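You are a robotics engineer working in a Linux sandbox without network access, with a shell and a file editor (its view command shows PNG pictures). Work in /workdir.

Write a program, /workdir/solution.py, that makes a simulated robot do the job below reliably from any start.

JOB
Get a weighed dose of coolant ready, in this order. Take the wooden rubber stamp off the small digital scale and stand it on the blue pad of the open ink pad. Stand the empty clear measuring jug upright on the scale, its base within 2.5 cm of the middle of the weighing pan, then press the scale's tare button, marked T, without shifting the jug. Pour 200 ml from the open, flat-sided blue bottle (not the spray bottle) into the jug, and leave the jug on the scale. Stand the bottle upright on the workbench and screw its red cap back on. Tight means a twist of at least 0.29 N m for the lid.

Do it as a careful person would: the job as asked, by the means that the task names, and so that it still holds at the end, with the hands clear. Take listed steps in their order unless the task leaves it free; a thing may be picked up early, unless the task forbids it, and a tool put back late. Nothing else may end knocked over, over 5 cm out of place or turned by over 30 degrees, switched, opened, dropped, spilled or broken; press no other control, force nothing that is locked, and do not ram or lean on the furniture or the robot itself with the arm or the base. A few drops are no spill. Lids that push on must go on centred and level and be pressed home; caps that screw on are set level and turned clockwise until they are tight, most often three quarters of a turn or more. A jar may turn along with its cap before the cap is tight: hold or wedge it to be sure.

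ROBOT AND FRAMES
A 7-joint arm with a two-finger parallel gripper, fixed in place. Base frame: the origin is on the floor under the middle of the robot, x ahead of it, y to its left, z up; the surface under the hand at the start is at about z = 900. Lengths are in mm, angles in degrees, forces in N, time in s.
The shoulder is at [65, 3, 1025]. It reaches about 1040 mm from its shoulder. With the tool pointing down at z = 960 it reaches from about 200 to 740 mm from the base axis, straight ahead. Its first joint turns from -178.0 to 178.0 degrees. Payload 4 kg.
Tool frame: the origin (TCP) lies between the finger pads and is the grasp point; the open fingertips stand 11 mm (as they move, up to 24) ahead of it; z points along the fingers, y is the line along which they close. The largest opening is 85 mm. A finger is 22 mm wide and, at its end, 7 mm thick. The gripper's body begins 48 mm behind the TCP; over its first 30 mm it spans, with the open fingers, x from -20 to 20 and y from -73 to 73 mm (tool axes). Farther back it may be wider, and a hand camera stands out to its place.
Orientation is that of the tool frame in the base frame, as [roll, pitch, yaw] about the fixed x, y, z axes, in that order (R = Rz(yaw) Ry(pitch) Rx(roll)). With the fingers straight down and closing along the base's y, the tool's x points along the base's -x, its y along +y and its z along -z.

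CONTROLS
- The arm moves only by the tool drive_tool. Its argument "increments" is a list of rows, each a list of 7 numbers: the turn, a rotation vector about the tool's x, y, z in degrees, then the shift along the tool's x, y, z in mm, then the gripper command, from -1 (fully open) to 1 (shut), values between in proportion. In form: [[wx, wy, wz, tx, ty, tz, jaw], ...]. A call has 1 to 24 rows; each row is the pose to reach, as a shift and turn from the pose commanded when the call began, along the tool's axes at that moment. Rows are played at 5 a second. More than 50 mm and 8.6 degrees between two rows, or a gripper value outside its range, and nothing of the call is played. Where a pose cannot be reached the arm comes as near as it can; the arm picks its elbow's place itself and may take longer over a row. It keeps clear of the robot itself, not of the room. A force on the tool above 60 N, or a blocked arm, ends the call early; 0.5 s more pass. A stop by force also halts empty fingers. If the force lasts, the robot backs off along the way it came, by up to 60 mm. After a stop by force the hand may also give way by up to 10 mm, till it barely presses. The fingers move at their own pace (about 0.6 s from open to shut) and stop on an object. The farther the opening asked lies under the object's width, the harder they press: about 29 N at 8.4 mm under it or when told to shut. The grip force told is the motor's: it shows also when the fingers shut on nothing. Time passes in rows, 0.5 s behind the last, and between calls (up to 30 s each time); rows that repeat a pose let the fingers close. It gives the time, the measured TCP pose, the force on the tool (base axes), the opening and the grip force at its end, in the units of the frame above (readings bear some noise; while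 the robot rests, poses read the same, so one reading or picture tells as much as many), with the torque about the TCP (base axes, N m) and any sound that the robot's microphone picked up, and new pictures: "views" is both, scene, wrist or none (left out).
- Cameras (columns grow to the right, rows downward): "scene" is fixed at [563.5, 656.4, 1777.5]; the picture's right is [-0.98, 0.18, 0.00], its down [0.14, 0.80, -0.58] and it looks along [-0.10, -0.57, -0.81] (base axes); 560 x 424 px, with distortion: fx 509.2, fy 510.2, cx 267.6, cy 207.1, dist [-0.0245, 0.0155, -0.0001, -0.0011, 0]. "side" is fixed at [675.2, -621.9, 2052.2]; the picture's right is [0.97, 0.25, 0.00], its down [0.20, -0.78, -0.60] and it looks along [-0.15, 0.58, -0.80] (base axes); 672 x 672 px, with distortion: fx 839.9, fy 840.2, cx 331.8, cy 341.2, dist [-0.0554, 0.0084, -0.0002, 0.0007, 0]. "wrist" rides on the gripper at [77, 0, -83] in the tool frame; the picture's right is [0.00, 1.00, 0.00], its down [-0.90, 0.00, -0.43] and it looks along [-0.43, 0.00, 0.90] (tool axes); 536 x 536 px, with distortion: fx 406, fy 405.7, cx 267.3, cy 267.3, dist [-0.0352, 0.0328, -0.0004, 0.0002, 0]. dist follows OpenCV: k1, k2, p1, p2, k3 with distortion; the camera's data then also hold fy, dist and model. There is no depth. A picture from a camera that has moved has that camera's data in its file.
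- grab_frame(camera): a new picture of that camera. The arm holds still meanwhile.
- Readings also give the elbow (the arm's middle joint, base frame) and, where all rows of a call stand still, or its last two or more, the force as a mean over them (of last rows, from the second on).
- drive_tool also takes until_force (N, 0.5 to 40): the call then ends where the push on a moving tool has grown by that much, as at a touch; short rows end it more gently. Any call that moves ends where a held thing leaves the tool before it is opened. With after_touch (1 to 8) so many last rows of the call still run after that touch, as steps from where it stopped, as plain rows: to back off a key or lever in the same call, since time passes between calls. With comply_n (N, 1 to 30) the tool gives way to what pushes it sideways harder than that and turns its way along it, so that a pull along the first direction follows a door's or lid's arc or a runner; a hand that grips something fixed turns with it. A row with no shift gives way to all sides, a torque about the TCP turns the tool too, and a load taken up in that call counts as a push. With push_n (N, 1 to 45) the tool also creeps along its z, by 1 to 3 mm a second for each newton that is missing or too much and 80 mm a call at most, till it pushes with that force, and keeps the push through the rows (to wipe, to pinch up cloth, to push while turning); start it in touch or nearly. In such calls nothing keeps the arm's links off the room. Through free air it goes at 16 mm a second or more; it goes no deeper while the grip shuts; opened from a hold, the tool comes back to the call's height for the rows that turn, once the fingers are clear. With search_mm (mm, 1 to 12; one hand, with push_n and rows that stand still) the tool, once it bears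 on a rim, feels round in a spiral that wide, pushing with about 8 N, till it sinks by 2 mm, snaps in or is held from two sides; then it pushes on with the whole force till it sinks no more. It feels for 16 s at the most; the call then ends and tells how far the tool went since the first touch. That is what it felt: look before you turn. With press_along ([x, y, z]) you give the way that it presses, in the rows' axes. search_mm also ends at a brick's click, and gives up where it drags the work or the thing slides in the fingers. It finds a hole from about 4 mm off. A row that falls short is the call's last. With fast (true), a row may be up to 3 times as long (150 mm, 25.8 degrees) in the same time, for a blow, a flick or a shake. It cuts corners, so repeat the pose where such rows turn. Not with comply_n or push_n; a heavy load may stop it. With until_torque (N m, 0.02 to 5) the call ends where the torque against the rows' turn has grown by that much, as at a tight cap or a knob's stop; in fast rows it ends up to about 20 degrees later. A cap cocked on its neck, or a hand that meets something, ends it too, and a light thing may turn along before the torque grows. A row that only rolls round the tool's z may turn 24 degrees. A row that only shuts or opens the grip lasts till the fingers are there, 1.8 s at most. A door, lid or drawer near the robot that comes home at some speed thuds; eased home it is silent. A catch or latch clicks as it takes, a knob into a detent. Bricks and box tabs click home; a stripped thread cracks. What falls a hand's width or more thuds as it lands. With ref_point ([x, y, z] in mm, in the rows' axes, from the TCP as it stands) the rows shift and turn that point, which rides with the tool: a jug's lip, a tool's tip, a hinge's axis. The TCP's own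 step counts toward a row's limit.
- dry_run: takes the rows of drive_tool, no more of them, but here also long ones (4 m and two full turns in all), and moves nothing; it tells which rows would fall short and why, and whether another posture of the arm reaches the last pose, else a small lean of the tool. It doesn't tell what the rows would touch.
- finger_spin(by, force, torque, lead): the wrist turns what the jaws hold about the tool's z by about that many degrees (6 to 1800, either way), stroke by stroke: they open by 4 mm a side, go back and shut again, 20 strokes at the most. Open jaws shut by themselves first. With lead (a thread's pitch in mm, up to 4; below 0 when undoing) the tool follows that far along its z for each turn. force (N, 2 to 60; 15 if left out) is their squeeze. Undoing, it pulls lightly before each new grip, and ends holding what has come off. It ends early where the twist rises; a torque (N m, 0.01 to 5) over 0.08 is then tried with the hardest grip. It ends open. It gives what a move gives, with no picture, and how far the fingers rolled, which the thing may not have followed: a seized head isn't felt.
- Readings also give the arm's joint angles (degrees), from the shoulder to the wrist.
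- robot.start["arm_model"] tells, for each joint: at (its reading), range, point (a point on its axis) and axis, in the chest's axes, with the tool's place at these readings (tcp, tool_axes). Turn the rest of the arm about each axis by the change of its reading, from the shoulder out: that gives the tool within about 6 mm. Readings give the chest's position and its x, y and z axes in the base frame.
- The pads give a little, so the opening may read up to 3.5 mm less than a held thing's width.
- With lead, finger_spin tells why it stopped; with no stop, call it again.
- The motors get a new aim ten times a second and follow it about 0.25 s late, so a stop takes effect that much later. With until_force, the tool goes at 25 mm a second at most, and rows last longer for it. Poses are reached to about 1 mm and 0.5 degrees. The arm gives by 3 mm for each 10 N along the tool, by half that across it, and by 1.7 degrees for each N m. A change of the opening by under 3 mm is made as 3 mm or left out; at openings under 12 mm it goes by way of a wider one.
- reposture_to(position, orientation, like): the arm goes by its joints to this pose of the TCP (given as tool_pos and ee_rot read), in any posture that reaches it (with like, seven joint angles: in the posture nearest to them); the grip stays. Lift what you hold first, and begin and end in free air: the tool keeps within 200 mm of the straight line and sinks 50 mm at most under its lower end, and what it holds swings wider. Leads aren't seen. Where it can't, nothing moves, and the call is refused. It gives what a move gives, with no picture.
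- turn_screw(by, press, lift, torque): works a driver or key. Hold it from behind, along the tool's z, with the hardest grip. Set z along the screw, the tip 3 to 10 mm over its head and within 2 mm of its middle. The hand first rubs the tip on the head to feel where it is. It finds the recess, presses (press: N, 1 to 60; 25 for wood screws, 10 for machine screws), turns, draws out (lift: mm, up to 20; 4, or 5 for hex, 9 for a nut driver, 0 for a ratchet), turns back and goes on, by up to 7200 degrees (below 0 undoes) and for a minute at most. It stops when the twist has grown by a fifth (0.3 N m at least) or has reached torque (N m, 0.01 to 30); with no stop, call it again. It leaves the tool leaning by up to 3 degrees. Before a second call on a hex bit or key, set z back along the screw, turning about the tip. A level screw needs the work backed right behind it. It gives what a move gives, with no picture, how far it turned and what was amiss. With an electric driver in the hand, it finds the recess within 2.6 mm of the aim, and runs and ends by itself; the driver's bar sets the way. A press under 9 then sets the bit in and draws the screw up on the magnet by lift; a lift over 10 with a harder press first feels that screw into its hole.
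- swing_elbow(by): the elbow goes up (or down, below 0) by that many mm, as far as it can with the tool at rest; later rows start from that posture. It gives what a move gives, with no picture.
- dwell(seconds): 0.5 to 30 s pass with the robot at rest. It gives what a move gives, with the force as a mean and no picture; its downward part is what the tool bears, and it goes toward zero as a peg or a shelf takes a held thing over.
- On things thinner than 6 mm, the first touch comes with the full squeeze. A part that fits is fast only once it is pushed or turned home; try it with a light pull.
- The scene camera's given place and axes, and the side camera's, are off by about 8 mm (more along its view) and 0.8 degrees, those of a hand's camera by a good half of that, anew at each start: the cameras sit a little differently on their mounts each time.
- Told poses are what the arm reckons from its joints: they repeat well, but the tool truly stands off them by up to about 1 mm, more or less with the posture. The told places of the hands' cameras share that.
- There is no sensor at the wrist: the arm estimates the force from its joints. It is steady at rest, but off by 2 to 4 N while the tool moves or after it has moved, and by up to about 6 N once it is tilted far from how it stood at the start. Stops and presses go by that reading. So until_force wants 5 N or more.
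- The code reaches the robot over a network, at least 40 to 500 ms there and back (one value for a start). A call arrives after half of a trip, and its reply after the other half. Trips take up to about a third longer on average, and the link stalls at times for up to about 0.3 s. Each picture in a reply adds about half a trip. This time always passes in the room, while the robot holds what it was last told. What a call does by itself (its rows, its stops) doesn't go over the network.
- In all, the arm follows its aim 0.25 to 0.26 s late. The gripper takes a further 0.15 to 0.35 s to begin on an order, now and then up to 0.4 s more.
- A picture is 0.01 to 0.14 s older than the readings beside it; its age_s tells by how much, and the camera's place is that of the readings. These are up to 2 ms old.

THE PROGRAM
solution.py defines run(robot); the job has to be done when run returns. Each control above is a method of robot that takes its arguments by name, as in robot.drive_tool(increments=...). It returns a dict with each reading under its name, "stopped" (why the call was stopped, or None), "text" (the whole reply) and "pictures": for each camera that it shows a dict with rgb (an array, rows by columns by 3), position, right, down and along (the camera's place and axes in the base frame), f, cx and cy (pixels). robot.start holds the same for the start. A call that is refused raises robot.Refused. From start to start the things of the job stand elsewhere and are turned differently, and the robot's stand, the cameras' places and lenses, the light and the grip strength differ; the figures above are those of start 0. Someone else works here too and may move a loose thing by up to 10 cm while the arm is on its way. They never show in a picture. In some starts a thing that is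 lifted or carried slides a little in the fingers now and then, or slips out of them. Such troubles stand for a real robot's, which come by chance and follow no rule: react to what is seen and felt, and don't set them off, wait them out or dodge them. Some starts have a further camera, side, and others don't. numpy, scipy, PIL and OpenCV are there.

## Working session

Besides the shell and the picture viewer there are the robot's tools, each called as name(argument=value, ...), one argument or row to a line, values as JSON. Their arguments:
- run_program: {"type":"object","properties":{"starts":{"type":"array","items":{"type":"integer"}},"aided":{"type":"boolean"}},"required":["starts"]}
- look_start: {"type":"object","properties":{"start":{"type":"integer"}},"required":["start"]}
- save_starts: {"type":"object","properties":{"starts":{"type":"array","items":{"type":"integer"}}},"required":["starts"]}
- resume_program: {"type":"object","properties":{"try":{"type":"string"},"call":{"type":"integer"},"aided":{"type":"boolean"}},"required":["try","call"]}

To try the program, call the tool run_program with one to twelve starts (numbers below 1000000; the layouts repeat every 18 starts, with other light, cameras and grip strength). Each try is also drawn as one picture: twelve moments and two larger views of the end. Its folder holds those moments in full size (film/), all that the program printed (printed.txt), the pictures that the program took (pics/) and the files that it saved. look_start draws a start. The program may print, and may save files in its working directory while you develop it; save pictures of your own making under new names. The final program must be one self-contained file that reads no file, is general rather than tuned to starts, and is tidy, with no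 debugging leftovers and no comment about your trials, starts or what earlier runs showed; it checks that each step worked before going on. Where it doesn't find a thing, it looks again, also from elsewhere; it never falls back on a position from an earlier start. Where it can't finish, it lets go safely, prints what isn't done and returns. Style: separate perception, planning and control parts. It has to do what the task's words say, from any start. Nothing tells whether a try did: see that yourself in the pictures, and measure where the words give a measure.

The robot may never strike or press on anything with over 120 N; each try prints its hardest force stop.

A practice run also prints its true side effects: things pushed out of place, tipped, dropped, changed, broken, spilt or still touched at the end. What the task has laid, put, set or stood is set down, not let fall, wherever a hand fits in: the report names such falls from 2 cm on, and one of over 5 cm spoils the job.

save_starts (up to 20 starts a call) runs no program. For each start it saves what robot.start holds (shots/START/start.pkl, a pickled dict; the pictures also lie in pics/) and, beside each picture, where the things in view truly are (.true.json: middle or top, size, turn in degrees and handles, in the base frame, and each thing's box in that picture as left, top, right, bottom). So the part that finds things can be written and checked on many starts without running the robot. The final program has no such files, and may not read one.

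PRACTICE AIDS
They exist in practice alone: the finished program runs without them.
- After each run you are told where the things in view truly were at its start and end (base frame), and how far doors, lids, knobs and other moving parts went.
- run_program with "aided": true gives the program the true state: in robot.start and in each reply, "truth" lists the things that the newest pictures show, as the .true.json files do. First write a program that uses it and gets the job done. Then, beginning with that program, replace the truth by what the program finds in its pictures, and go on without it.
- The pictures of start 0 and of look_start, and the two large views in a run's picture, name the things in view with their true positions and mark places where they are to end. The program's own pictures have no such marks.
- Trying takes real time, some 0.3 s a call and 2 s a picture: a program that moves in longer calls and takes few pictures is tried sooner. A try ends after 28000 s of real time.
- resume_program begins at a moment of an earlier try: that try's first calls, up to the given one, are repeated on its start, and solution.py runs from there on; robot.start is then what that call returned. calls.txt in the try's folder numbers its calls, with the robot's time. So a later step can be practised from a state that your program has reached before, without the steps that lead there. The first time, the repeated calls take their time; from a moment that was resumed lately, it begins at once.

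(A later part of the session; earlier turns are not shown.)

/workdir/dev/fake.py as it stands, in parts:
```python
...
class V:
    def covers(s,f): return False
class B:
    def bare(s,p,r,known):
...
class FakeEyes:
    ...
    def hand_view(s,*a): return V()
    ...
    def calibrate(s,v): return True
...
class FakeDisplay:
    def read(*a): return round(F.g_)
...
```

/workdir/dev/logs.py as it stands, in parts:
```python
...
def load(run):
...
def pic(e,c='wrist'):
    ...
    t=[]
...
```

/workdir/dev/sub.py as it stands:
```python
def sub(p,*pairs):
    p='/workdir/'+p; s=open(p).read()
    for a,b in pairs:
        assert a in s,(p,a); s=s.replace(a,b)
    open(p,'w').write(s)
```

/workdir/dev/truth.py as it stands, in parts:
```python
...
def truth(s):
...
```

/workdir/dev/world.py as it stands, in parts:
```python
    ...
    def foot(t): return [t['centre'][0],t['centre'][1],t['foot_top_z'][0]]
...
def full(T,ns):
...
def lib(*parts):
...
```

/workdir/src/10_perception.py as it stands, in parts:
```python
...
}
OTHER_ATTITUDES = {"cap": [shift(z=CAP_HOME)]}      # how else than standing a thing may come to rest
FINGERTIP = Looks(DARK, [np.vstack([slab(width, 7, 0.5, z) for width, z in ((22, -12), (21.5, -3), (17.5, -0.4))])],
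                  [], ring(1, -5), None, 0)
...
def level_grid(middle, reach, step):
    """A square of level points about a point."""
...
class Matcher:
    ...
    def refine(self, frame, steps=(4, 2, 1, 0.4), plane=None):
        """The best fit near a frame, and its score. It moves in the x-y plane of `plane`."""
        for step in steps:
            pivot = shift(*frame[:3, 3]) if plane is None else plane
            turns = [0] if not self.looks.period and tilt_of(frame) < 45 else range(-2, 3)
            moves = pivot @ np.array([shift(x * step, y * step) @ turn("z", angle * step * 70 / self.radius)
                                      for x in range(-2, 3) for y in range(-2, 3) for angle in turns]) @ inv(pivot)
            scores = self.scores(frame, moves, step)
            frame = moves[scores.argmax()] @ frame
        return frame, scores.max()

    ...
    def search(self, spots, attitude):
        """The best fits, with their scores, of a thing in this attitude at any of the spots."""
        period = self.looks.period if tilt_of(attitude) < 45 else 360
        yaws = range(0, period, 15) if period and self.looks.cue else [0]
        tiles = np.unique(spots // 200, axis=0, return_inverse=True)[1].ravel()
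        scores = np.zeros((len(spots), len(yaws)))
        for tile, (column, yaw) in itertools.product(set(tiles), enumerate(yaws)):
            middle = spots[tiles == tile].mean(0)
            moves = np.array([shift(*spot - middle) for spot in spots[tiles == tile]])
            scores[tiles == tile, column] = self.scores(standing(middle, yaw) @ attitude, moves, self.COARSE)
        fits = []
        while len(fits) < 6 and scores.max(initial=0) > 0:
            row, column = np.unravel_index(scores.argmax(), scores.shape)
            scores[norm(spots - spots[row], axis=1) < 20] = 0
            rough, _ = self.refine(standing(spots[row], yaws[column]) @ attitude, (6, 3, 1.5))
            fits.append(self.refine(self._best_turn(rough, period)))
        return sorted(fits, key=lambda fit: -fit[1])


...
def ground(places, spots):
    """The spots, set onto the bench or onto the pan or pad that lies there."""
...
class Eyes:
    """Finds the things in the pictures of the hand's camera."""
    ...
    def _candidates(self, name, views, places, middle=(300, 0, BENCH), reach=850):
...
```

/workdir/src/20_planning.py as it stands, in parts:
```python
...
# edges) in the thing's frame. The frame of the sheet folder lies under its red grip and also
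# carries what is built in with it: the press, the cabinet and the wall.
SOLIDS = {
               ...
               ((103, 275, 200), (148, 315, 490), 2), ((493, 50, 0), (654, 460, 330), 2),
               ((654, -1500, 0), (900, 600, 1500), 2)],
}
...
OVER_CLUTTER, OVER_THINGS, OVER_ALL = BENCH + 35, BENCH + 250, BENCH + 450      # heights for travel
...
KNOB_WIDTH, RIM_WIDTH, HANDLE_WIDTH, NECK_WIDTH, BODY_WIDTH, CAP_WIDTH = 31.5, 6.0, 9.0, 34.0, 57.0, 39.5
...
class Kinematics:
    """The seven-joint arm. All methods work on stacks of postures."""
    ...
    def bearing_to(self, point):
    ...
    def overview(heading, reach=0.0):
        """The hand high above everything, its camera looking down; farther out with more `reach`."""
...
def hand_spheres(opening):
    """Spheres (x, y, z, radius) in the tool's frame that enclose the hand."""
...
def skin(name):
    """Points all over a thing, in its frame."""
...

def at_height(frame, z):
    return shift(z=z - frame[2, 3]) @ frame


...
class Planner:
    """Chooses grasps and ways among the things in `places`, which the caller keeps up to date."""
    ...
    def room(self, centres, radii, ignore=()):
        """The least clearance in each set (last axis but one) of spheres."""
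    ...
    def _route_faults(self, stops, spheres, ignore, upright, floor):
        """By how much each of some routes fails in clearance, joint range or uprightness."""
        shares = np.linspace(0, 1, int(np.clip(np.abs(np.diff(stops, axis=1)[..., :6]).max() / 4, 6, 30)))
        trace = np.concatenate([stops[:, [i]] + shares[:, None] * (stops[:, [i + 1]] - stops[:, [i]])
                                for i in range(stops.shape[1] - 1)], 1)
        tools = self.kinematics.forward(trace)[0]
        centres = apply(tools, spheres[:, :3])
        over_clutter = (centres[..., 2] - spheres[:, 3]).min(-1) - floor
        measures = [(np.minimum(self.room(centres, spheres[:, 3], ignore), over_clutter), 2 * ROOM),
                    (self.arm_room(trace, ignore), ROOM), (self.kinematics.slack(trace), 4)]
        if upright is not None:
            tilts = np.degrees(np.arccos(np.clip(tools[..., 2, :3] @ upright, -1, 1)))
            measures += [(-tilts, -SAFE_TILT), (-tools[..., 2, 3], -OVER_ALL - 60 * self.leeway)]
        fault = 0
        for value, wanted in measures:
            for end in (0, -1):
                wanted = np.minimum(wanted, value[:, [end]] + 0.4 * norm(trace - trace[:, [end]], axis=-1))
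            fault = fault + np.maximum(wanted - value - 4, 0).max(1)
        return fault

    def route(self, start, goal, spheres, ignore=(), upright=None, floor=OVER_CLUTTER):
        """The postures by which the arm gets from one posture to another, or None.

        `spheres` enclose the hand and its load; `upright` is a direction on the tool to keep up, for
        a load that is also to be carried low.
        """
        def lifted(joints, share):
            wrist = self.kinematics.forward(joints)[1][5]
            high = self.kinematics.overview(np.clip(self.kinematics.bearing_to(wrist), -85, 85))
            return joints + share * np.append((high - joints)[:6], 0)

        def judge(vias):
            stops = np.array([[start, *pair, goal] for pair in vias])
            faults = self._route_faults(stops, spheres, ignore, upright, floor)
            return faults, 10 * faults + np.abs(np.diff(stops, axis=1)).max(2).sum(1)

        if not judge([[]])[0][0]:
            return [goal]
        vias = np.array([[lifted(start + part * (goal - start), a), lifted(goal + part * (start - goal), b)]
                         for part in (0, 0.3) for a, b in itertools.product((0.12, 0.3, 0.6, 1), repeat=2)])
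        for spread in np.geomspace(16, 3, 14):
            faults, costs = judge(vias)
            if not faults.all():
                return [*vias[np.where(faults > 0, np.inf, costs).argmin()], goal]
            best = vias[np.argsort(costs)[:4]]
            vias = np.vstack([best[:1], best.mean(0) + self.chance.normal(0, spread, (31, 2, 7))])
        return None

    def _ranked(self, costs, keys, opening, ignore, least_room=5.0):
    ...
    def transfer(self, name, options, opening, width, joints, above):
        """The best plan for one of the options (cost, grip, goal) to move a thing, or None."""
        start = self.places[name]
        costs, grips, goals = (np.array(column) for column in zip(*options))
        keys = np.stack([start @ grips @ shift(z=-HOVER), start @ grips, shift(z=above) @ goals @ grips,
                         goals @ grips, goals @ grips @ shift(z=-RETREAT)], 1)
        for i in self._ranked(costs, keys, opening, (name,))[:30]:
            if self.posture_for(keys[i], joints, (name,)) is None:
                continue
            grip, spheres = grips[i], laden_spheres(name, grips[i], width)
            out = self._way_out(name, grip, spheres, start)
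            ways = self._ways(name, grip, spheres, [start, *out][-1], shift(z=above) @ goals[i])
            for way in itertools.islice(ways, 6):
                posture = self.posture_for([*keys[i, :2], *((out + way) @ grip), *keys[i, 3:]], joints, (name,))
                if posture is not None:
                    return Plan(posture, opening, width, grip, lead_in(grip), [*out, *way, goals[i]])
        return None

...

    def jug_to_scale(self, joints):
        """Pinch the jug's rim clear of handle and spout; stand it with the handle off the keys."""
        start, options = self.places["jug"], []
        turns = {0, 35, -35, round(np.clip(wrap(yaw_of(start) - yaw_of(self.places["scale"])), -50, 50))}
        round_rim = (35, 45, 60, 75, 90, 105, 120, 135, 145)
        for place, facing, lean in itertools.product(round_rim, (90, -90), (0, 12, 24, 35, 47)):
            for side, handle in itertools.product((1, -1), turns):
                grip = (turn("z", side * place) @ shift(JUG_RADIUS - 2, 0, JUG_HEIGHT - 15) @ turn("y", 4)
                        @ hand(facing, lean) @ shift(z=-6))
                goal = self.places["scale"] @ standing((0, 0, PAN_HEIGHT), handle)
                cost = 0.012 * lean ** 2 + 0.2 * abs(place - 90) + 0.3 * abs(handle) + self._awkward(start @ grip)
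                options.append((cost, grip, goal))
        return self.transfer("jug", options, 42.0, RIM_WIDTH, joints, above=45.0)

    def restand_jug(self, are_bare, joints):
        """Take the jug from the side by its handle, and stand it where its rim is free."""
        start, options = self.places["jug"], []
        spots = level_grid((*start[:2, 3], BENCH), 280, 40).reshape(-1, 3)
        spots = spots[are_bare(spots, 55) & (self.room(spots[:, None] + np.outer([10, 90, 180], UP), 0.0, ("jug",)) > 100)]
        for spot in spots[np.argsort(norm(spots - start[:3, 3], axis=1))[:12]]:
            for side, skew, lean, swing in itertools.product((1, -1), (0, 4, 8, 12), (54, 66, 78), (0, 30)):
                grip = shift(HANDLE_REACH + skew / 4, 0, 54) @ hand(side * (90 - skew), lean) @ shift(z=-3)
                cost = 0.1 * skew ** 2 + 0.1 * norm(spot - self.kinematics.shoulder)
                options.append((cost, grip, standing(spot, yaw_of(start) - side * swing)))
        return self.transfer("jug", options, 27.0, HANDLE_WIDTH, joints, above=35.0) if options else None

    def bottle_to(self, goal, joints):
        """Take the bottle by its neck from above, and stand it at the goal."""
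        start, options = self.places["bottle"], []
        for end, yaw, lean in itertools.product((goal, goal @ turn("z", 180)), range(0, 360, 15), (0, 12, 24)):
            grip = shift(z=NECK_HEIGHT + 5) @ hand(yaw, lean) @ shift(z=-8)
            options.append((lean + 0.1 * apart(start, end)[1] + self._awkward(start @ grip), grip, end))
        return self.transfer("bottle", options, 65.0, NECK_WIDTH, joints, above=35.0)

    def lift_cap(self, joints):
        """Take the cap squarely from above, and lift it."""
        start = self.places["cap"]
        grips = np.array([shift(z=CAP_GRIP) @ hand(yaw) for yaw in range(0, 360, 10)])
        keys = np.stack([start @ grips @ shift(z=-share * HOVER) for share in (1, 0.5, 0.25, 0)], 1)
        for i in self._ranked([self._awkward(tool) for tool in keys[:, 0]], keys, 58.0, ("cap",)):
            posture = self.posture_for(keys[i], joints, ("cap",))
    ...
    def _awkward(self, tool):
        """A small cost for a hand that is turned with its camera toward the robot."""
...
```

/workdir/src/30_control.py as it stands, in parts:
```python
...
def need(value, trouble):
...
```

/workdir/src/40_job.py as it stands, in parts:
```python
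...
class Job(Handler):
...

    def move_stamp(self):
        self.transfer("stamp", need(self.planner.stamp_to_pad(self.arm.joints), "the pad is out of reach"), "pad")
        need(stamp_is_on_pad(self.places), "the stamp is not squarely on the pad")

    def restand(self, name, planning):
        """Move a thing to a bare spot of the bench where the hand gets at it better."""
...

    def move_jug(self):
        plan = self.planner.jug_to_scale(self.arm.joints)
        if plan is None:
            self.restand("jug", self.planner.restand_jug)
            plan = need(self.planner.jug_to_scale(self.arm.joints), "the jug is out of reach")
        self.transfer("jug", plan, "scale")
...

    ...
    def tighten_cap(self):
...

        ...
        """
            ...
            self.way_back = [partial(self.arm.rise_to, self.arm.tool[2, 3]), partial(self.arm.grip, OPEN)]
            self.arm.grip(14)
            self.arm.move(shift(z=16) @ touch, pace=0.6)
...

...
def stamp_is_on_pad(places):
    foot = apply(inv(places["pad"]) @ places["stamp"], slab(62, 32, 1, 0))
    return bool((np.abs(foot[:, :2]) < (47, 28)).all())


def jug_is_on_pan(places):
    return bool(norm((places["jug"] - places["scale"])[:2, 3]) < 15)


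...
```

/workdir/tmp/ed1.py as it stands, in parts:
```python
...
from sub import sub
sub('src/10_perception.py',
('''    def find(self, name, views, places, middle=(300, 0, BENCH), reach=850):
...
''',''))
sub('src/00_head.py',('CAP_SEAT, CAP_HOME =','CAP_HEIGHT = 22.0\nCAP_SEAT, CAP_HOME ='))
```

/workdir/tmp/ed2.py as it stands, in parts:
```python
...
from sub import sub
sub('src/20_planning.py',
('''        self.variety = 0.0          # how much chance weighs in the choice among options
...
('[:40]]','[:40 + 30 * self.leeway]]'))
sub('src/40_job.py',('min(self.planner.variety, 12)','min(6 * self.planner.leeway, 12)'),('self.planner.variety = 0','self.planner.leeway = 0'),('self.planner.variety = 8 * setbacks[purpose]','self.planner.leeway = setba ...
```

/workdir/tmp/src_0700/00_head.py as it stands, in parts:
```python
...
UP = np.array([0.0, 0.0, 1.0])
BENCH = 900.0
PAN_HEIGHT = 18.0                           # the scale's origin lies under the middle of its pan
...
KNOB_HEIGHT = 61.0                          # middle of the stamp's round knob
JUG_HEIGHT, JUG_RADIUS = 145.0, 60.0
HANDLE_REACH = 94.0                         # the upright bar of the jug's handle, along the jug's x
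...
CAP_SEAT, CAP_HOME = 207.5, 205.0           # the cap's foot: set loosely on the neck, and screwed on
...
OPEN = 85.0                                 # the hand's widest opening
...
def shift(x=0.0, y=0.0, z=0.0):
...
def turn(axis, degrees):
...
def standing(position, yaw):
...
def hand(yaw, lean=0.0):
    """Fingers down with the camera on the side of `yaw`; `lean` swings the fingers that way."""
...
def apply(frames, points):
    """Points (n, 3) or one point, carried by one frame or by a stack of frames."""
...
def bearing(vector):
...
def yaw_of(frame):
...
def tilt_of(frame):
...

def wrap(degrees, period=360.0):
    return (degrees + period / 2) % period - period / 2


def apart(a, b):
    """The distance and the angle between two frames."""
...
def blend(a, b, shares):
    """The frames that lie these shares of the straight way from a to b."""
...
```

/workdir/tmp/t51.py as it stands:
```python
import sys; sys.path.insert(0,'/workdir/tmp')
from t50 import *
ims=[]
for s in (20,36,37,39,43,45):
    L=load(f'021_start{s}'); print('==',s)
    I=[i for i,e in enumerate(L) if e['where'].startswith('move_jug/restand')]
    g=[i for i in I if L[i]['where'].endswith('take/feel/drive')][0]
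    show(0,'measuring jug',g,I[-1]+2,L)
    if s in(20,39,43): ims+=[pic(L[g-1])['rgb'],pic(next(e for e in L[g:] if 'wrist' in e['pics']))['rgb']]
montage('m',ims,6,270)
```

View /workdir/tmp/m.png

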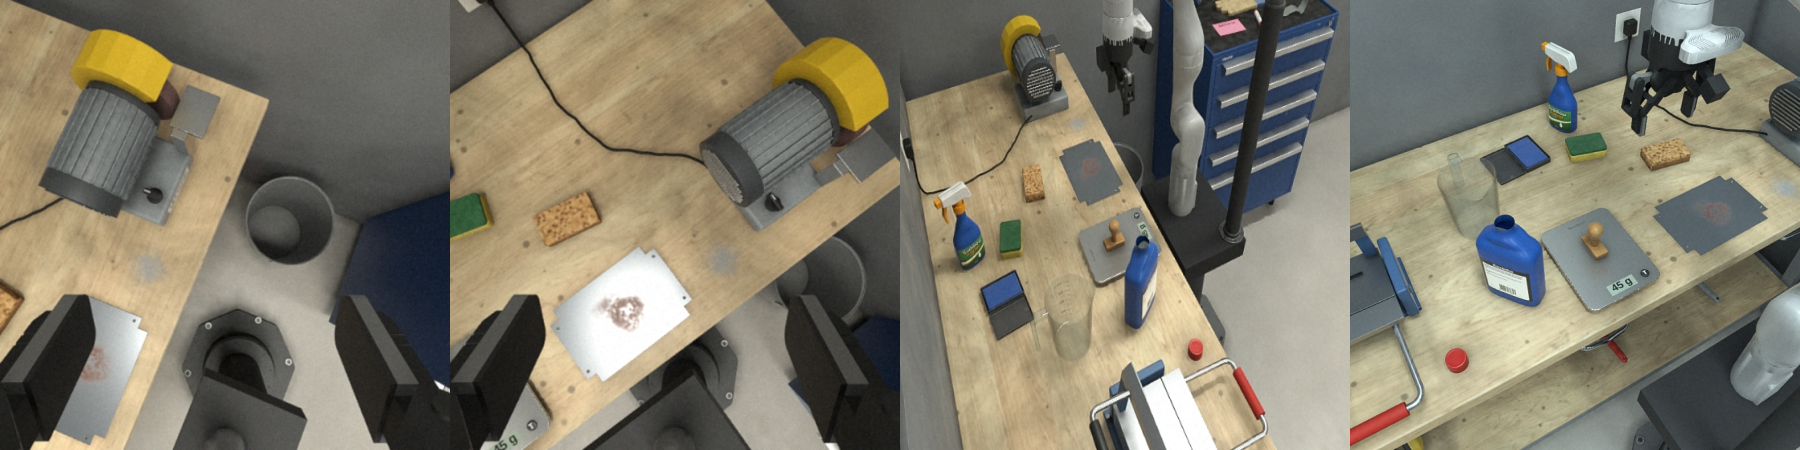

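```bash
cd /workdir && sed -i 's/021_start/022_start/; s/(20,36,37,39,43,45)/(20,37,39,45)/' tmp/t51.py && python tmp/t51.py 2>&1 | cut -c1-150 | grep -v "advance/move\|lower/move"; grep "pour/f" runs/021_start39/trace.txt | grep repost | sed 's/F\[.*q\[/q[/' | cut -c1-150 | head -4; cat tmp/t46.py; python tmp/t46.py 020 | cut -c1-200;  python tmp/t46.py 019 | cut -c1-200
```

```text
== 20
43 jug/restand/transfer/take/feel 110.2 [ 746. -327.  957.] lean 54 F [ 2. -1.  4.] gap 26.8 0 
44 /transfer/take/grip/hold_still 111.8 [ 746. -327.  956.] lean 54 F [2. 0. 4.] gap 0.0 34 
45 recover/wait 113.0 [ 746. -327.  956.] lean 54 F [2. 0. 4.] gap 0.0 34 
== 37
45 jug/restand/transfer/take/feel 122.5 [711. 139. 955.] lean 54 F [-0.  1.  2.] gap 27.7 0 
46 /transfer/take/grip/hold_still 123.9 [711. 139. 956.] lean 54 F [-0.  1.  3.] gap 10.1 24 
47 jug/restand/transfer/take/move 125.4 [ 711.  140. 1011.] lean 54 F [-1.  1. -1.] gap 9.2 24 
51 ug/restand/transfer/lower/feel 132.4 [672. 139. 957.] lean 54 F [2. 1. 3.] gap 9.2 24  row 16: the force on the tool changed b
52 ansfer/release/grip/hold_still 133.9 [672. 139. 957.] lean 54 F [2. 1. 2.] gap 27.7 0 
53 restand/transfer/withdraw/move 135.4 [ 657.   76. 1004.] lean 54 F [1. 4. 1.] gap 27.2 0 
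54   pic wrist c [601.0, 186.0, 972.0] tilt 0 yaw -14.0 in tool [ 30. -78.  96.]
55 ate/visit/travel/follow/repose 142.3 [ 510.  124. 1272.] lean 22 F [-0.  2.  0.] gap 27.2 0 
== 39
44 jug/restand/transfer/take/feel 116.2 [714. 359. 956.] lean 54 F [-2. -3. -3.] gap 27.2 0 
45 /transfer/take/grip/hold_still 117.7 [714. 359. 956.] lean 54 F [-1. -1. -1.] gap 10.1 30 
46 jug/restand/transfer/take/move 119.2 [ 713.  359. 1010.] lean 54 F [-0. -1. -3.] gap 9.5 31 
50 ug/restand/transfer/lower/feel 126.4 [672. 358. 958.] lean 54 F [-1. -0. -4.] gap 9.5 31  row 17: the force on the tool changed b
51 ansfer/release/grip/hold_still 127.8 [672. 358. 957.] lean 54 F [ 1.  0. -3.] gap 26.8 0 
52 restand/transfer/withdraw/move 129.4 [ 667.  293. 1004.] lean 54 F [-1. -0. -4.] gap 27.2 0 
53   pic wrist c [590.0, 372.0, 972.0] tilt 0 yaw -7.0 in tool [ 16. -83.  78.]
54 ate/visit/travel/follow/repose 135.9 [ 523.  322. 1272.] lean 22 F [-2.  3. -1.] gap 27.2 0 
== 45
46 jug/restand/transfer/take/feel 128.4 [374. 778. 956.] lean 66 F [-1.  2.  1.] gap 27.7 0 
47 /transfer/take/grip/hold_still 130.8 [372. 778. 955.] lean 66 F [-0.  2.  1.] gap 0.0 18 
48 recover/wait 132.1 [372. 778. 955.] lean 66 F [-0.  2.  1.] gap 0.0 18 
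112 pour/follow/repose 235.2 repost p[399.6, 442.2, 1261.1] q[96, 19, 22, 73, 53, 77, -80]  miss 2
113 pour/follow/repose 238.5 repost p[505.0, -24.4, 1341.1] q[62, -23, 30, 93, 50, 62, -32]  miss 4
114 pour/follow/repose 242.3 repost p[311.0, -327.8, 1241.1] q[30, -61, 48, 112, 36, 42, 25]  miss 14
115 pour/follow/repose 245.4 repost p[387.6, 36.4, 1110.9] q[81, -61, 62, 119, 12, 52, 55]  miss 1
import sys; sys.path.insert(0,'/workdir/dev')
from logs import *
import os
for d in sorted(glob.glob(f'/workdir/runs/{sys.argv[1]}*')):
    L=load(os.path.basename(d)); out=[]
    for i,e in enumerate(L):
        if e['where'].endswith('tighten_cap/twist/roll'):
            f,a,b=L[i-2],L[i-1],e; n=L[i+2]; R=Rotation.from_euler('xyz',f['rep']['ee_rot'],degrees=True).as_matrix() if (Rotation:=__import__('scipy.spatial.transform',fromlist=['x']).Rotation) else 0
            off=(np.array(f['rep']['tool_pos'])-f['T']['lid']['centre'])@R
            out.append(f"[o{off[0]:.0f},{off[1]:.0f} g{f['rep']['finger_gap']:.0f}>{a['rep']['finger_gap']:.0f}>{b['rep']['finger_gap']:.0f} F{a['rep']['wrist_force'][2]:.0f}>{b['rep']['wrist_force'][2]:.0f} M{a['rep']['moment'][2]:.2f}>{b['rep']['moment'][2]:.2f} q{a['rep']['joint angles'][6]-b['rep']['joint angles'][6]:.0f} L{(f['T']['lid']['yaw']-n['T']['lid']['yaw']+180)%360-180:.0f} B{(f['T']['coolant bottle']['yaw']-n['T']['coolant bottle']['yaw']+180)%360-180:.0f}]")
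    print(d[-7:],*out[:4])
start20
start22 [o1,-1 g21>22>21 F34>-1 M0.07>-0.09 q6 L4 B0] [o-0,-0 g22>23>21 F37>2 M-0.08>-0.17 q7 L2 B2] [o0,-2 g21>22>21 F34>4 M0.01>-0.04 q6 L1 B1]
start23 [o1,2 g21>23>22 F37>3 M0.10>0.10 q5 L5 B-1] [o1,2 g21>22>21 F38>3 M0.09>0.07 q1 L1 B0] [o1,1 g21>22>21 F37>1 M0.17>-0.04 q2 L1 B1]
start24 [o1,1 g21>22>21 F37>2 M0.02>-0.05 q2 L3 B-2] [o1,0 g21>22>21 F38>3 M-0.02>-0.09 q2 L0 B-1] [o1,-0 g21>22>21 F38>2 M-0.03>-0.19 q14 L1 B1]
start25 [o-1,1 g21>35>17 F32>3 M0.28>0.07 q13 L6 B0] [o-1,1 g21>24>20 F38>3 M0.38>0.13 q21 L14 B14] [o-0,0 g21>22>21 F36>0 M0.26>0.20 q6 L7 B4]
start26 [o2,2 g22>28>84 F37>6 M0.08>0.07 q47 L29 B13] [o2,2 g21>23>20 F38>3 M-0.03>-0.03 q1 L0 B-1] [o2,-0 g21>17>19 F38>4 M0.18>0.05 q2 L-2 B-1] [o2,1 g21>17>18 F38>2 M0.13>0.15 q6 L0 B-1]
start27 [o0,0 g21>22>20 F41>7 M-0.04>0.08 q5 L7 B0] [o0,0 g21>23>20 F43>6 M0.21>0.02 q2 L2 B0] [o0,1 g21>20>13 F41>5 M-0.08>-0.04 q2 L0 B0]
start29 [o2,-1 g22>22>24 F38>45 M0.17>0.47 q46 L26 B12] [o-1,0 g22>24>24 F37>45 M0.23>0.42 q47 L23 B20] [o-0,0 g22>23>20 F38>3 M0.06>-0.08 q2 L0 B0] [o-1,0 g21>23>21 F39>4 M0.12>0.06 q3 L2 B1]
start31 [o0,-0 g21>23>20 F37>3 M0.00>-0.14 q10 L11 B0] [o0,1 g21>22>20 F38>2 M0.05>-0.12 q5 L5 B4] [o1,1 g21>22>20 F39>3 M-0.09>0.03 q6 L7 B7]
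start33 [o1,-1 g21>22>21 F41>3 M-0.05>0.04 q4 L5 B0] [o1,-1 g21>22>21 F43>4 M-0.02>-0.04 q2 L3 B0] [o-0,-1 g21>22>20 F43>4 M0.03>0.02 q1 L2 B-1]
start34 [o1,-0 g22>17>18 F41>3 M0.15>0.10 q8 L7 B0] [o0,-0 g21>23>20 F40>3 M0.01>-0.01 q16 L7 B7] [o0,0 g21>14>11 F42>4 M-0.03>0.04 q3 L3 B2]
start46 [o2,-1 g21>22>21 F38>3 M0.27>0.15 q9 L10 B1] [o1,-0 g21>23>20 F38>4 M0.23>0.30 q3 L4 B4] [o1,0 g21>23>20 F38>4 M0.19>0.26 q2 L3 B2]
start11 [o2,0 g22>23>22 F38>3 M-0.12>-0.11 q2 L3 B0] [o2,0 g22>23>22 F38>2 M0.00>0.09 q2 L2 B0]
start12 [o2,2 g22>23>22 F41>4 M-0.10>-0.06 q5 L7 B0] [o2,1 g22>23>22 F40>3 M-0.06>-0.15 q1 L-1 B-1]
start13 [o-0,0 g22>21>12 F35>4 M0.10>0.06 q12 L12 B1] [o-0,1 g22>23>13 F34>4 M0.12>0.17 q9 L7 B6]
start14 [o1,0 g22>25>22 F39>4 M0.08>0.12 q9 L10 B0] [o1,1 g22>25>22 F39>5 M0.07>0.10 q2 L2 B0]
start15 [o0,-1 g22>24>21 F43>3 M0.05>-0.08 q9 L10 B0] [o1,-0 g22>24>21 F41>3 M-0.03>-0.04 q1 L0 B0] [o1,-1 g22>24>22 F42>4 M-0.18>0.06 q2 L3 B0]
start18 [o2,-2 g22>25>22 F39>4 M0.30>0.19 q11 L12 B0] [o1,-1 g22>25>22 F40>2 M0.19>0.14 q2 L3 B0]
start19 [o-1,0 g22>16>20 F43>7 M0.29>0.08 q2 L2 B0] [o-0,-1 g22>17>12 F47>3 M0.22>0.23 q5 L0 B0]
_start2 [o0,1 g22>24>22 F43>4 M0.04>0.05 q3 L6 B-1] [o0,1 g22>24>22 F42>2 M0.09>0.03 q3 L5 B2]
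start21 [o-1,-1 g22>24>25 F37>45 M0.35>0.18 q46 L50 B0] [o-1,0 g22>24>26 F36>44 M0.13>0.19 q47 L50 B-1] [o0,2 g22>25>25 F34>44 M0.21>0.14 q47 L50 B1] [o-0,2 g22>24>25 F34>43 M0.37>0.12 q46 L50 B0]
start28
_start8 [o-1,-0 g22>23>23 F38>44 M0.03>-0.09 q47 L49 B0] [o-1,0 g22>24>24 F38>47 M0.07>-0.07 q48 L51 B0] [o0,1 g22>23>22 F37>2 M-0.19>0.03 q11 L12 B0] [o1,1 g22>24>24 F36>43 M-0.01>-0.20 q47 L50 B0]
_start9 [o2,-0 g22>24>26 F41>44 M0.19>0.45 q46 L25 B20] [o1,-1 g22>24>22 F38>4 M-0.09>-0.04 q6 L7 B5] [o2,-1 g22>25>22 F39>6 M-0.04>0.02 q7 L7 B8]
```

```bash
cd /workdir && cat > tmp/t63.py <<'E'
import sys; sys.path.insert(0,'/workdir/dev')
import fake; from fake import *
import pickle
K=Kinematics([0,0,1025]); q=K.overview(0)
cases=[(0,0),(0,14),(2,0),(2,10),(2,18),(2,30),(2,39),(10,16),(10,22),(10,25),(10,29),(12,23),(12,39),(14,32),(16,5),(16,16),(16,17),(16,20),(16,22),(16,39),(7,21),(7,30),(7,38),(9,28),(9,29)]
PP={'s20':pickle.load(open('tmp/p20.pkl','rb'))[0]}
for n in range(18):
    rng=np.random.default_rng(n); P0=full(truth(n),ns)
    for k in range(40):
        P=dict(P0)
        while True:
            f=shift(*rng.uniform(30,100)*turn('z',rng.uniform(0,360))[:3,0])@P['jug']
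            if Planner(None,P).room(apply(f,skin('jug')),0.,('jug','stamp'))>4: break
        P['jug']=f; P['stamp']=P['pad']@shift(z=14)
        if (n,k) in cases: PP[n,k]=P
pickle.dump(PP,open('tmp/hardjugs.pkl','wb'))
for tag,P in PP.items():
    pl=Planner(K,P); res='FAIL'; t=time.time()
    for lw in range(5):
        pl.leeway=lw; options=[]
        for lean,flip,handle in itertools.product((-40,-20,0,15,25,35,45,55),(0,180),(0,35,-35)):
            grip=shift(88,0,130)@hand(0,lean)@turn('z',flip)@shift(z=-4)
            options.append((0.012*lean**2+0.3*abs(handle),grip,P['scale']@standing((0,0,PAN_HEIGHT),handle)))
        p=pl.transfer('jug',options,42.,22.,q,45.)
        if p: res=(lw,round(180-tilt_of(p.grip)),round(yaw_of(p.grip)),len(p.way)); break
    print(tag,res,round(time.time()-t),flush=True)
E
python tmp/t63.py
```

```text
s20 FAIL 0
(0, 0) FAIL 0
(0, 14) FAIL 0
(2, 0) FAIL 0
(2, 10) FAIL 0
(2, 18) FAIL 0
(2, 30) (3, 35, 0, 6) 1
(2, 39) FAIL 0
(7, 21) FAIL 0
(7, 30) FAIL 0
(7, 38) FAIL 0
(9, 28) FAIL 0
(9, 29) FAIL 0
(10, 16) FAIL 0
(10, 22) FAIL 0
(10, 25) FAIL 0
(10, 29) FAIL 0
(12, 23) FAIL 0
(12, 39) (0, 25, 0, 5) 0
(14, 32) (0, 45, 0, 4) 6
(16, 5) FAIL 0
(16, 16) FAIL 0
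(16, 17) FAIL 0
(16, 20) FAIL 0
(16, 22) FAIL 0
(16, 39) FAIL 0
```

```bash
cd /workdir && python - <<'E'
import sys; sys.path.insert(0,'dev')
from sub import sub
sub('src/10_perception.py',
('''OTHER_ATTITUDES = {"cap": [shift(z=CAP_HOME)]}      # how else than standing a thing may come to rest
''','''OTHER_ATTITUDES = {     # how else than standing on the bench a thing may come to rest
    "stamp": [shift(z=16.5) @ turn(axis, tilt) @ shift(z=-KNOB_HEIGHT) for axis, tilt in (("x", 89), ("y", 108))],
    "jug": [shift(z=55) @ turn("y", 86) @ turn("z", roll) @ shift(z=-JUG_HEIGHT / 2) for roll in (60, -60)],
    "cap": [shift(z=CAP_HOME)],
}
'''),
('''turns = [0] if not self.looks.period and tilt_of(frame) < 45 else range(-2, 3)''','''turns = range(-2, 3) if self.looks.period else [0]'''),
('''        period = self.looks.period if tilt_of(attitude) < 45 else 360
        yaws = range(0, period, 15) if period and self.looks.cue else [0]
''','''        period = 360 if is_toppled(attitude) else self.looks.period
        yaws = range(0, period, 15) if is_toppled(attitude) or period and self.looks.cue else [0]
'''))
sub('src/00_head.py',
('''def wrap(degrees''','''def is_toppled(frame):
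    return bool(tilt_of(frame) > 45)


def wrap(degrees'''))
sub('src/20_planning.py',
('''# carries what is built in with it: the press, the cabinet and the wall.''','''# carries what is built in with it: the press, the cabinet, the deburring machine and the wall.'''),
('''               ((654, -1500, 0), (900, 600, 1500), 2)],''','''               ((-10, -1400, 0), (320, -980, 260), 2), ((654, -1500, 0), (900, 600, 1500), 2)],'''),
('''        """By how much each of some routes fails in clearance, joint range or uprightness."""''',
 '''        """By how much each of some routes fails in clearance, joint range or uprightness, and its length."""'''),
('''        return fault

''','''        return fault, norm(np.diff(tools[..., :3, 3], axis=1), axis=-1).sum(1)

'''),
('''            faults = self._route_faults(stops, spheres, ignore, upright, floor)
            return faults, 10 * faults + np.abs(np.diff(stops, axis=1)).max(2).sum(1)
''','''            faults, lengths = self._route_faults(stops, spheres, ignore, upright, floor)
            return faults, 10 * faults + 0.15 * lengths + np.abs(np.diff(stops, axis=1)).max(2).sum(1)
'''),
('''            if not faults.all():
                return [*vias[np.where(faults > 0, np.inf, costs).argmin()], goal]
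            best = vias[np.argsort(costs)[:4]]
            vias = np.vstack([best[:1], best.mean(0) + self.chance.normal(0, spread, (31, 2, 7))])
        return None
''','''            best = vias[np.lexsort((costs, faults > 0))[:4]]
            if upright is None and not faults.all():
                break
            vias = np.vstack([best[:1], best.mean(0) + self.chance.normal(0, spread, (31, 2, 7))])
        return None if faults.all() else [*best[0], goal]
'''),
('''np.geomspace(16, 3, 14)''','''np.geomspace(16, 3, 18)'''))
s=open('src/20_planning.py').read()
a=s.index('    def jug_to_scale'); b=s.index('    def bottle_to')
s=s[:a]+'''    def jug_to_scale(self, joints):
        """Take the jug by its rim, and stand it on the pan with the handle off the keys."""
        start, options = self.places["jug"], []
        turns = {0, 35, -35, round(np.clip(wrap(yaw_of(start) - yaw_of(self.places["scale"])), -50, 50))}
        for (cost, grip), handle in itertools.product(rim_grips(), turns):
            goal = self.places["scale"] @ standing((0, 0, PAN_HEIGHT), handle)
            options.append((cost + 0.3 * abs(handle) + self._awkward(start @ grip), grip, goal))
        return self.transfer("jug", options, 42.0, RIM_WIDTH, joints, above=45.0)

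    def _free_spots(self, name, are_bare, clearance):
        """Bare spots of the bench, those nearest to a thing first."""
        here = self.places[name][:3, 3]
        spots = level_grid((*here[:2], BENCH), 320, 40).reshape(-1, 3)
        room = self.room(spots[:, None] + np.outer([10, 90, 180], UP), 0.0, (name,))
        spots = spots[are_bare(spots, 55) & (room > clearance)]
        return spots[np.argsort(norm(spots - here, axis=1))]

    def restand_jug(self, are_bare, joints):
        """Take the jug from the side by its handle, and stand it where its rim is free."""
        start, options = self.places["jug"], []
        for spot in self._free_spots("jug", are_bare, 100)[:12]:
            for side, skew, lean, swing in itertools.product((1, -1), (0, 4, 8, 12), (54, 66, 78), (0, 30)):
                grip = shift(HANDLE_REACH + skew / 4, 0, 60) @ hand(side * (90 - skew), lean) @ shift(z=-3 - skew / 2)
                cost = 0.1 * skew ** 2 - 0.3 * lean + 0.1 * norm(spot - self.kinematics.shoulder)
                options.append((cost, grip, standing(spot, yaw_of(start) - side * swing)))
        return self.transfer("jug", options, 27.0, HANDLE_WIDTH, joints, above=35.0)

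    def stand_up(self, name, are_bare, joints):
        """Stand the toppled stamp or jug on the bench or, failing that, lay it with its top toward the robot."""
        start = self.places[name]
        grips, opening, width = (rim_grips(), 42.0, RIM_WIDTH) if name == "jug" else (knob_grips(start), 55.0, KNOB_WIDTH)
        grips = [(cost, grip) for cost, grip in grips if keeps_off_bench(start @ grip)]
        lying = turn("z", 180 - bearing(start[:, 2])) @ shift(*-ground(self.places, [start[:3, 3]])[0]) @ start
        for attitude, swings in ((np.eye(4), range(0, 360, 45)), (lying, (0, 45, -45))):
            goals = [standing(spot, self.kinematics.bearing_to(spot) + swing) @ attitude
                     for spot in self._free_spots(name, are_bare, 80)[:45:3] for swing in swings]
            options = [(cost + 0.1 * sum(apart(start, goal)), grip, goal)
                       for cost, grip in grips for goal in goals if keeps_off_bench(goal @ grip)]
            plan = self.transfer(name, options, opening, width, joints, above=45.0)
            if plan is not None:
                return plan
        return None

'''+s[b:]
open('src/20_planning.py','w').write(s)
sub('src/20_planning.py',
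('''        start = self.places[name]
        costs, grips, goals =''','''        if not options:
            return None
        start = self.places[name]
        costs, grips, goals ='''),
('''def at_height(frame, z):''','''def rim_grips():
    """Pinches of the jug's rim clear of its handle and spout, each with a cost."""
    round_rim = (35, 45, 60, 75, 90, 105, 120, 135, 145)
    for place, side, facing, lean in itertools.product(round_rim, (1, -1), (90, -90), (0, 12, 24, 35, 47)):
        wall = turn("z", side * place) @ shift(JUG_RADIUS - 2, 0, JUG_HEIGHT - 15) @ turn("y", 4)
        yield 0.012 * lean ** 2 + 0.2 * abs(place - 90), wall @ hand(facing, lean) @ shift(z=-6)


def knob_grips(stamp):
    """Grips on the knob of a stamp that lies at this frame, each with a cost."""
    knob = standing(apply(stamp, (0, 0, KNOB_HEIGHT)), bearing(-stamp[:, 2]))
    for skew, lean, flip in itertools.product((0, 20, -20, 40, -40), range(-45, 46, 15), (0, 180)):
        yield 0.3 * abs(skew), inv(stamp) @ knob @ hand(skew, lean) @ turn("z", flip) @ shift(z=-10)


def keeps_off_bench(tool):
    """Whether the fingers stay over the bench, and the rest of the hand over what may lie on it."""
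    spheres = hand_spheres(OPEN / 2)
    floors = np.where(spheres[:, 2] > -50, BENCH, OVER_CLUTTER)
    return bool((apply(tool, spheres[:, :3])[:, 2] - spheres[:, 3] > floors).all())


def at_height(frame, z):'''))
sub('src/40_job.py',
('''    def move_stamp(self):
        self.transfer(''','''    def move_stamp(self):
        self.stand_up("stamp")
        self.transfer('''),
('''    def move_jug(self):
''','''    def stand_up(self, name):
        """Stand a thing up again if it has toppled. That may take two moves."""
        for _ in range(2):
            if is_toppled(self.places[name]):
                self.restand(name, partial(self.planner.stand_up, name))
        need(not is_toppled(self.places[name]), f"the {name} lies on its side")

    def move_jug(self):
        self.stand_up("jug")
'''),
('''    return bool((np.abs(foot[:, :2]) < (47, 28)).all())''','''    return bool((np.abs(foot[:, :2]) < (47, 28)).all()) and not is_toppled(places["stamp"])'''),
('''    return bool(norm((places["jug"] - places["scale"])[:2, 3]) < 15)''','''    return bool(norm((places["jug"] - places["scale"])[:2, 3]) < 15) and not is_toppled(places["jug"])'''),
('''self.arm.grip(14)''','''self.arm.grip(18)'''))
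E
cat > tmp/t64.py <<'E'
import sys; sys.path.insert(0,'/workdir/dev')
import fake; from fake import *
K=Kinematics([0,0,1025]); q=K.overview(0)
class FF: pass
name=sys.argv[1]; cnt=Counter()
for n in range(18):
    rng=np.random.default_rng(n); P0=full(truth(n),ns); out=[]
    if name=='jug': P0['stamp']=P0['pad']@shift(z=14)
    for k in range(4):
        P=dict(P0)
        while True:
            a,b=(P['scale'],P['pad']) if name=='stamp' else (P['jug'],P['scale'])
            p=blend(a,b,[rng.uniform()])[0][:3,3]+rng.normal(0,50,3); p[2]=900
            f=standing(p,rng.uniform(0,360))@OTHER_ATTITUDES[name][0 if name=='stamp' else k%2]
            if Planner(None,P).room(apply(f,skin(name)),0.,(name,))>2: break
        P[name]=f; fake.F=FF(); fake.F.P=P; pl=Planner(K,P); t=time.time(); r=''
        for tr in range(6):
            if not is_toppled(P[name]): break
            p=pl.stand_up(name,lambda s,r:B().bare(s,r,0),q)
            if p is None: r+='-'; pl.leeway+=1
            else: P[name]=p.way[-1]; r+='L' if is_toppled(P[name]) else 'U'
        cnt[r[-1]]+=1
        out.append(f"r{norm(f[:2,3]-[60,0]):.0f}/{wrap(bearing(f[:,2])-K.bearing_to(f[:,3])):.0f}:{r}({time.time()-t:.0f})")
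    print(n,*out,flush=True)
print(cnt)
E
(timeout 550 python tmp/t64.py stamp > tmp/o0.txt 2>&1 & timeout 550 python tmp/t64.py jug > tmp/o1.txt 2>&1; wait); cat tmp/o0.txt tmp/o1.txt
```

```text
0 r698/-178:U(0) r595/106:U(0) r615/90:U(0) r601/170:U(0)
1 r554/26:LU(1) r498/-87:U(0) r645/27:LU(1) r487/10:LU(1)
2 r556/125:U(0) r671/-6:------(1) r577/171:U(0) r583/-174:U(0)
3 r554/159:U(0) r547/-16:LU(0) r578/-153:U(0) r713/146:U(0)
4 r695/14:LU(0) r718/148:LU(1) r647/-2:LU(0) r686/-66:LU(0)
5 r680/-34:LU(1) r636/-43:--LU(1) r715/-86:U(0) r767/-32:--LU(2)
6 r855/162:------(0) r882/106:U(1) r917/150:U(0) r904/124:-U(1)
7 r428/8:LU(1) r402/-20:LU(1) r453/-94:U(0) r388/22:U(0)
8 r581/-69:U(0) r727/-74:LU(1) r648/-48:LU(0) r728/-107:U(0)
9 r561/135:U(0) r577/-136:U(0) r529/108:U(0) r589/-142:U(1)
10 r566/108:U(0) r620/157:U(1) r525/13:LU(1) r609/177:U(0)
11 r642/21:------(2) r648/-110:U(0) r738/20:------(0) r791/154:U(0)
12 r597/-46:LU(1) r617/-90:U(0) r613/-66:U(0) r693/113:U(0)
13 r607/-114:U(0) r423/15:LU(1) r453/73:U(0) r580/-108:U(0)
14 r672/93:U(0) r529/-0:------(3) r824/-167:LU(1) r778/163:U(0)
15 r698/114:U(0) r398/2:------(0) r633/-15:------(4) r860/-170:U(1)
16 r609/-170:U(1) r569/-80:U(0) r571/-53:--LU(1) r547/5:LU(1)
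17 r690/-128:U(0) r768/-145:U(0) r699/80:-U(0) r711/-88:U(0)
Counter({'U': 65, '-': 7})
0 r498/-87:U(1) r855/-160:U(1) r490/-76:U(0) r624/169:U(1)
1 r614/-144:U(1) r579/154:--U(5) r497/-80:U(1) r662/-160:U(1)
2 r377/-6:------(3) r662/-56:------(10) r359/-3:------(2) r607/1:------(8)
3 r722/-76:------(9) r507/41:------(7) r650/-128:U(1) r751/169:U(1)
4 r744/130:------(7) r680/101:---U(5) r665/64:------(6) r744/-150:U(1)
5 r556/45:------(8) r631/-32:------(8) r634/-110:U(1) r604/43:------(8)
6 r595/-80:U(1) r584/23:------(9) r455/22:------(7) r613/-136:------(8)
7 r364/-49:U(1) r545/-26:------(8) r412/46:------(7) r765/96:------(7)
8 r681/156:-----L(16) r688/-96:U(1) r724/-150:U(1) r737/144:------(7)
9 r416/8:------(3) r681/12:------(7) r564/159:U(2) r581/173:U(1)
10 r805/-90:U(1) r656/-150:U(1) r523/52:------(4) r811/-73:------(6)
11 r626/30:------(8) r535/32:------(6) r605/56:------(8) r619/-71:U(1)
12 r659/87:------(7) r546/32:------(7) r553/-84:U(1) r546/-11:------(7)
13 r799/129:U(1) r779/155:U(1) r730/105:------(6) r676/89:U(1)
14 r636/-105:U(1) r506/19:------(7) r727/167:U(2) r615/122:--U(4)
15 r634/-116:U(3) r513/108:------(6) r557/138:--U(4) r559/-97:U(1)
16 r723/-92:U(2) r581/-66:U(1) r463/-55:U(1) r537/33:------(7)
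17 r555/-60:U(1) r544/-62:U(1) r517/-79:U(1) r588/170:U(1)
Counter({'U': 39, '-': 32, 'L': 1})
```

```bash
cd /workdir && python - <<'E'
import sys; sys.path.insert(0,'dev')
from sub import sub
sub('src/20_planning.py',
('''(lying, (0, 45, -45))):''','''(lying, range(-90, 91, 45))):'''),
('''[:45:3]''','''[:90:5]'''))
E
cat > tmp/t65.py <<'E'
import sys,os,time; sys.path.insert(0,'dev')
from logs import *
ns=lib(); globals().update({k:v for k,v in ns.items() if k not in('start','truth')})
N=dict(stamp='rubber stamp',jug='measuring jug')
for run in sys.argv[1:]:
    L=load(run); E=Eyes(); E.calibrate([pic(e) for e in L if e['where'].startswith('survey') and 'wrist' in e['pics']][:9]); k=0
    for i,e in enumerate(L):
        if 'wrist' in e['pics'] and e['where'].endswith('locate/look') and k<5:
            view=E.hand_view(pic(e),e['rep']['finger_gap']); P=e['places']; k+=1
            for name in N:
                c=np.array(e['T'][N[name]]['centre'])
                if name not in P or not view.covers(shift(*c)) or norm(c-P[name][:3,3])>180: continue
                t=time.time(); fits=E._candidates(name,[view],P,P[name][:3,3],180); best={}
                for f in fits: best.setdefault(round(tilt_of(f.frame)),f)
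                print(run,i,name,'true tilt',e['T'][N[name]]['tilt'],{a:(round(f.score,2),int(f.good),round(norm((apply(f.frame,(0,0,39) if name=='stamp' else (14,0,72))-c)[:2]))) for a,f in best.items()},round(time.time()-t,1),flush=True)
E
(timeout 550 python tmp/t64.py stamp > tmp/o0.txt 2>&1 & timeout 550 python tmp/t65.py 022_start36 022_start20 022_start37 022_start39 022_start43 022_start45 021_start36 > tmp/o1.txt 2>&1; wait); grep -o "r[0-9]*/[-0-9]*:[-LU]*[-L](\|Counter.*" tmp/o0.txt; sed 's/np.float64//g' tmp/o1.txt
```

```text
r554/26:LLLLLL(
r645/27:LLLLLL(
r487/10:LLLLLL(
r671/-6:------(
r695/14:LLLLLL(
r636/-43:-LLLLL(
r855/162:------(
r642/21:-----L(
r738/20:------(
r529/-0:------(
r398/2:------(
Counter({'U': 61, 'L': 6, '-': 5})
022_start36 38 stamp true tilt 89 {89: ((0.62), 1, 5), 108: ((0.4), 0, 6), 0: ((0.34), 0, 3)} 0.8
022_start36 40 stamp true tilt 89 {89: ((0.63), 1, 5), 108: ((0.39), 0, 2), 0: ((0.33), 0, 7)} 1.1
022_start36 44 stamp true tilt 89 {89: ((0.62), 1, 5), 108: ((0.45), 0, 5), 0: ((0.38), 0, 10)} 0.8
022_start36 58 stamp true tilt 89 {89: ((0.62), 1, 4), 0: ((0.42), 0, 25), 108: ((0.42), 0, 3)} 0.9
022_start36 60 stamp true tilt 89 {89: ((0.63), 1, 5), 0: ((0.45), 0, 25), 108: ((0.39), 0, 2)} 0.9
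022_start20 50 stamp true tilt 0 {0: ((0.73), 1, 4), 108: ((0.65), 1, 36), 89: ((0.54), 1, 3)} 0.7
022_start20 50 jug true tilt 0 {86: ((0.62), 1, 172), 0: ((0.32), 0, 148)} 4.7
022_start20 52 stamp true tilt 0 {0: ((0.82), 1, 3), 89: ((0.56), 1, 36), 108: ((0.52), 1, 8)} 0.5
022_start20 52 jug true tilt 0 {0: ((0.46), 1, 19), 86: ((0.45), 1, 166)} 4.7
022_start20 72 stamp true tilt 0 {0: ((0.8), 1, 4), 108: ((0.62), 1, 26), 89: ((0.49), 1, 7)} 0.9
022_start20 72 jug true tilt 0 {0: ((0.88), 1, 4), 86: ((0.38), 0, 28)} 4.9
022_start37 57 stamp true tilt 0 {0: ((0.76), 1, 1), 108: ((0.61), 1, 5), 89: ((0.55), 1, 6)} 0.8
022_start37 57 jug true tilt 0 {0: ((0.46), 1, 4), 86: ((0.46), 1, 263)} 4.9
022_start37 66 jug true tilt 0 {0: ((0.47), 1, 2), 86: ((0.34), 0, 163)} 4.6
022_start39 56 stamp true tilt 0 {0: ((0.74), 1, 1), 108: ((0.54), 1, 8), 89: ((0.47), 1, 8)} 0.6
022_start39 56 jug true tilt 0 {0: ((0.59), 1, 3), 86: ((0.33), 0, 210)} 4.9
022_start39 133 jug true tilt 0 {0: ((0.57), 1, 1), 86: ((0.39), 0, 192)} 4.5
022_start43 61 stamp true tilt 0 {0: ((0.74), 1, 1), 89: ((0.58), 1, 31), 108: ((0.5), 1, 9)} 0.8
022_start43 61 jug true tilt 0 {0: ((0.58), 1, 1), 86: ((0.44), 1, 197)} 4.8
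022_start45 55 jug true tilt 0 {0: ((0.64), 1, 0), 86: ((0.6), 1, 153)} 5.2
022_start45 77 stamp true tilt 0 {0: ((0.81), 1, 2), 108: ((0.56), 1, 10), 89: ((0.5), 1, 51)} 0.8
022_start45 77 jug true tilt 0 {0: ((0.88), 1, 3), 86: ((0.42), 1, 17)} 4.7
021_start36 55 jug true tilt 0 {0: ((0.7), 1, 3), 86: ((0.35), 0, 257)} 5.1
021_start36 133 stamp true tilt 0 {0: ((0.77), 1, 3), 108: ((0.55), 1, 14), 89: ((0.49), 1, 11)} 0.7
021_start36 133 jug true tilt 0 {0: ((0.61), 1, 2), 86: ((0.46), 1, 48)} 4.4
021_start36 163 stamp true tilt 0 {0: ((0.79), 1, 3), 108: ((0.56), 1, 12), 89: ((0.48), 1, 10)} 1.1
021_start36 163 jug true tilt 0 {0: ((0.66), 1, 2), 86: ((0.39), 0, 93)} 4.4
021_start36 192 stamp true tilt 0 {0: ((0.8), 1, 3), 108: ((0.59), 1, 9), 89: ((0.49), 1, 10)} 0.7
021_start36 224 stamp true tilt 0 {0: ((0.79), 1, 3), 108: ((0.56), 1, 10), 89: ((0.48), 1, 9)} 0.6
021_start36 224 jug true tilt 0 {0: ((0.61), 1, 1), 86: ((0.42), 0, 91)} 4.5
```

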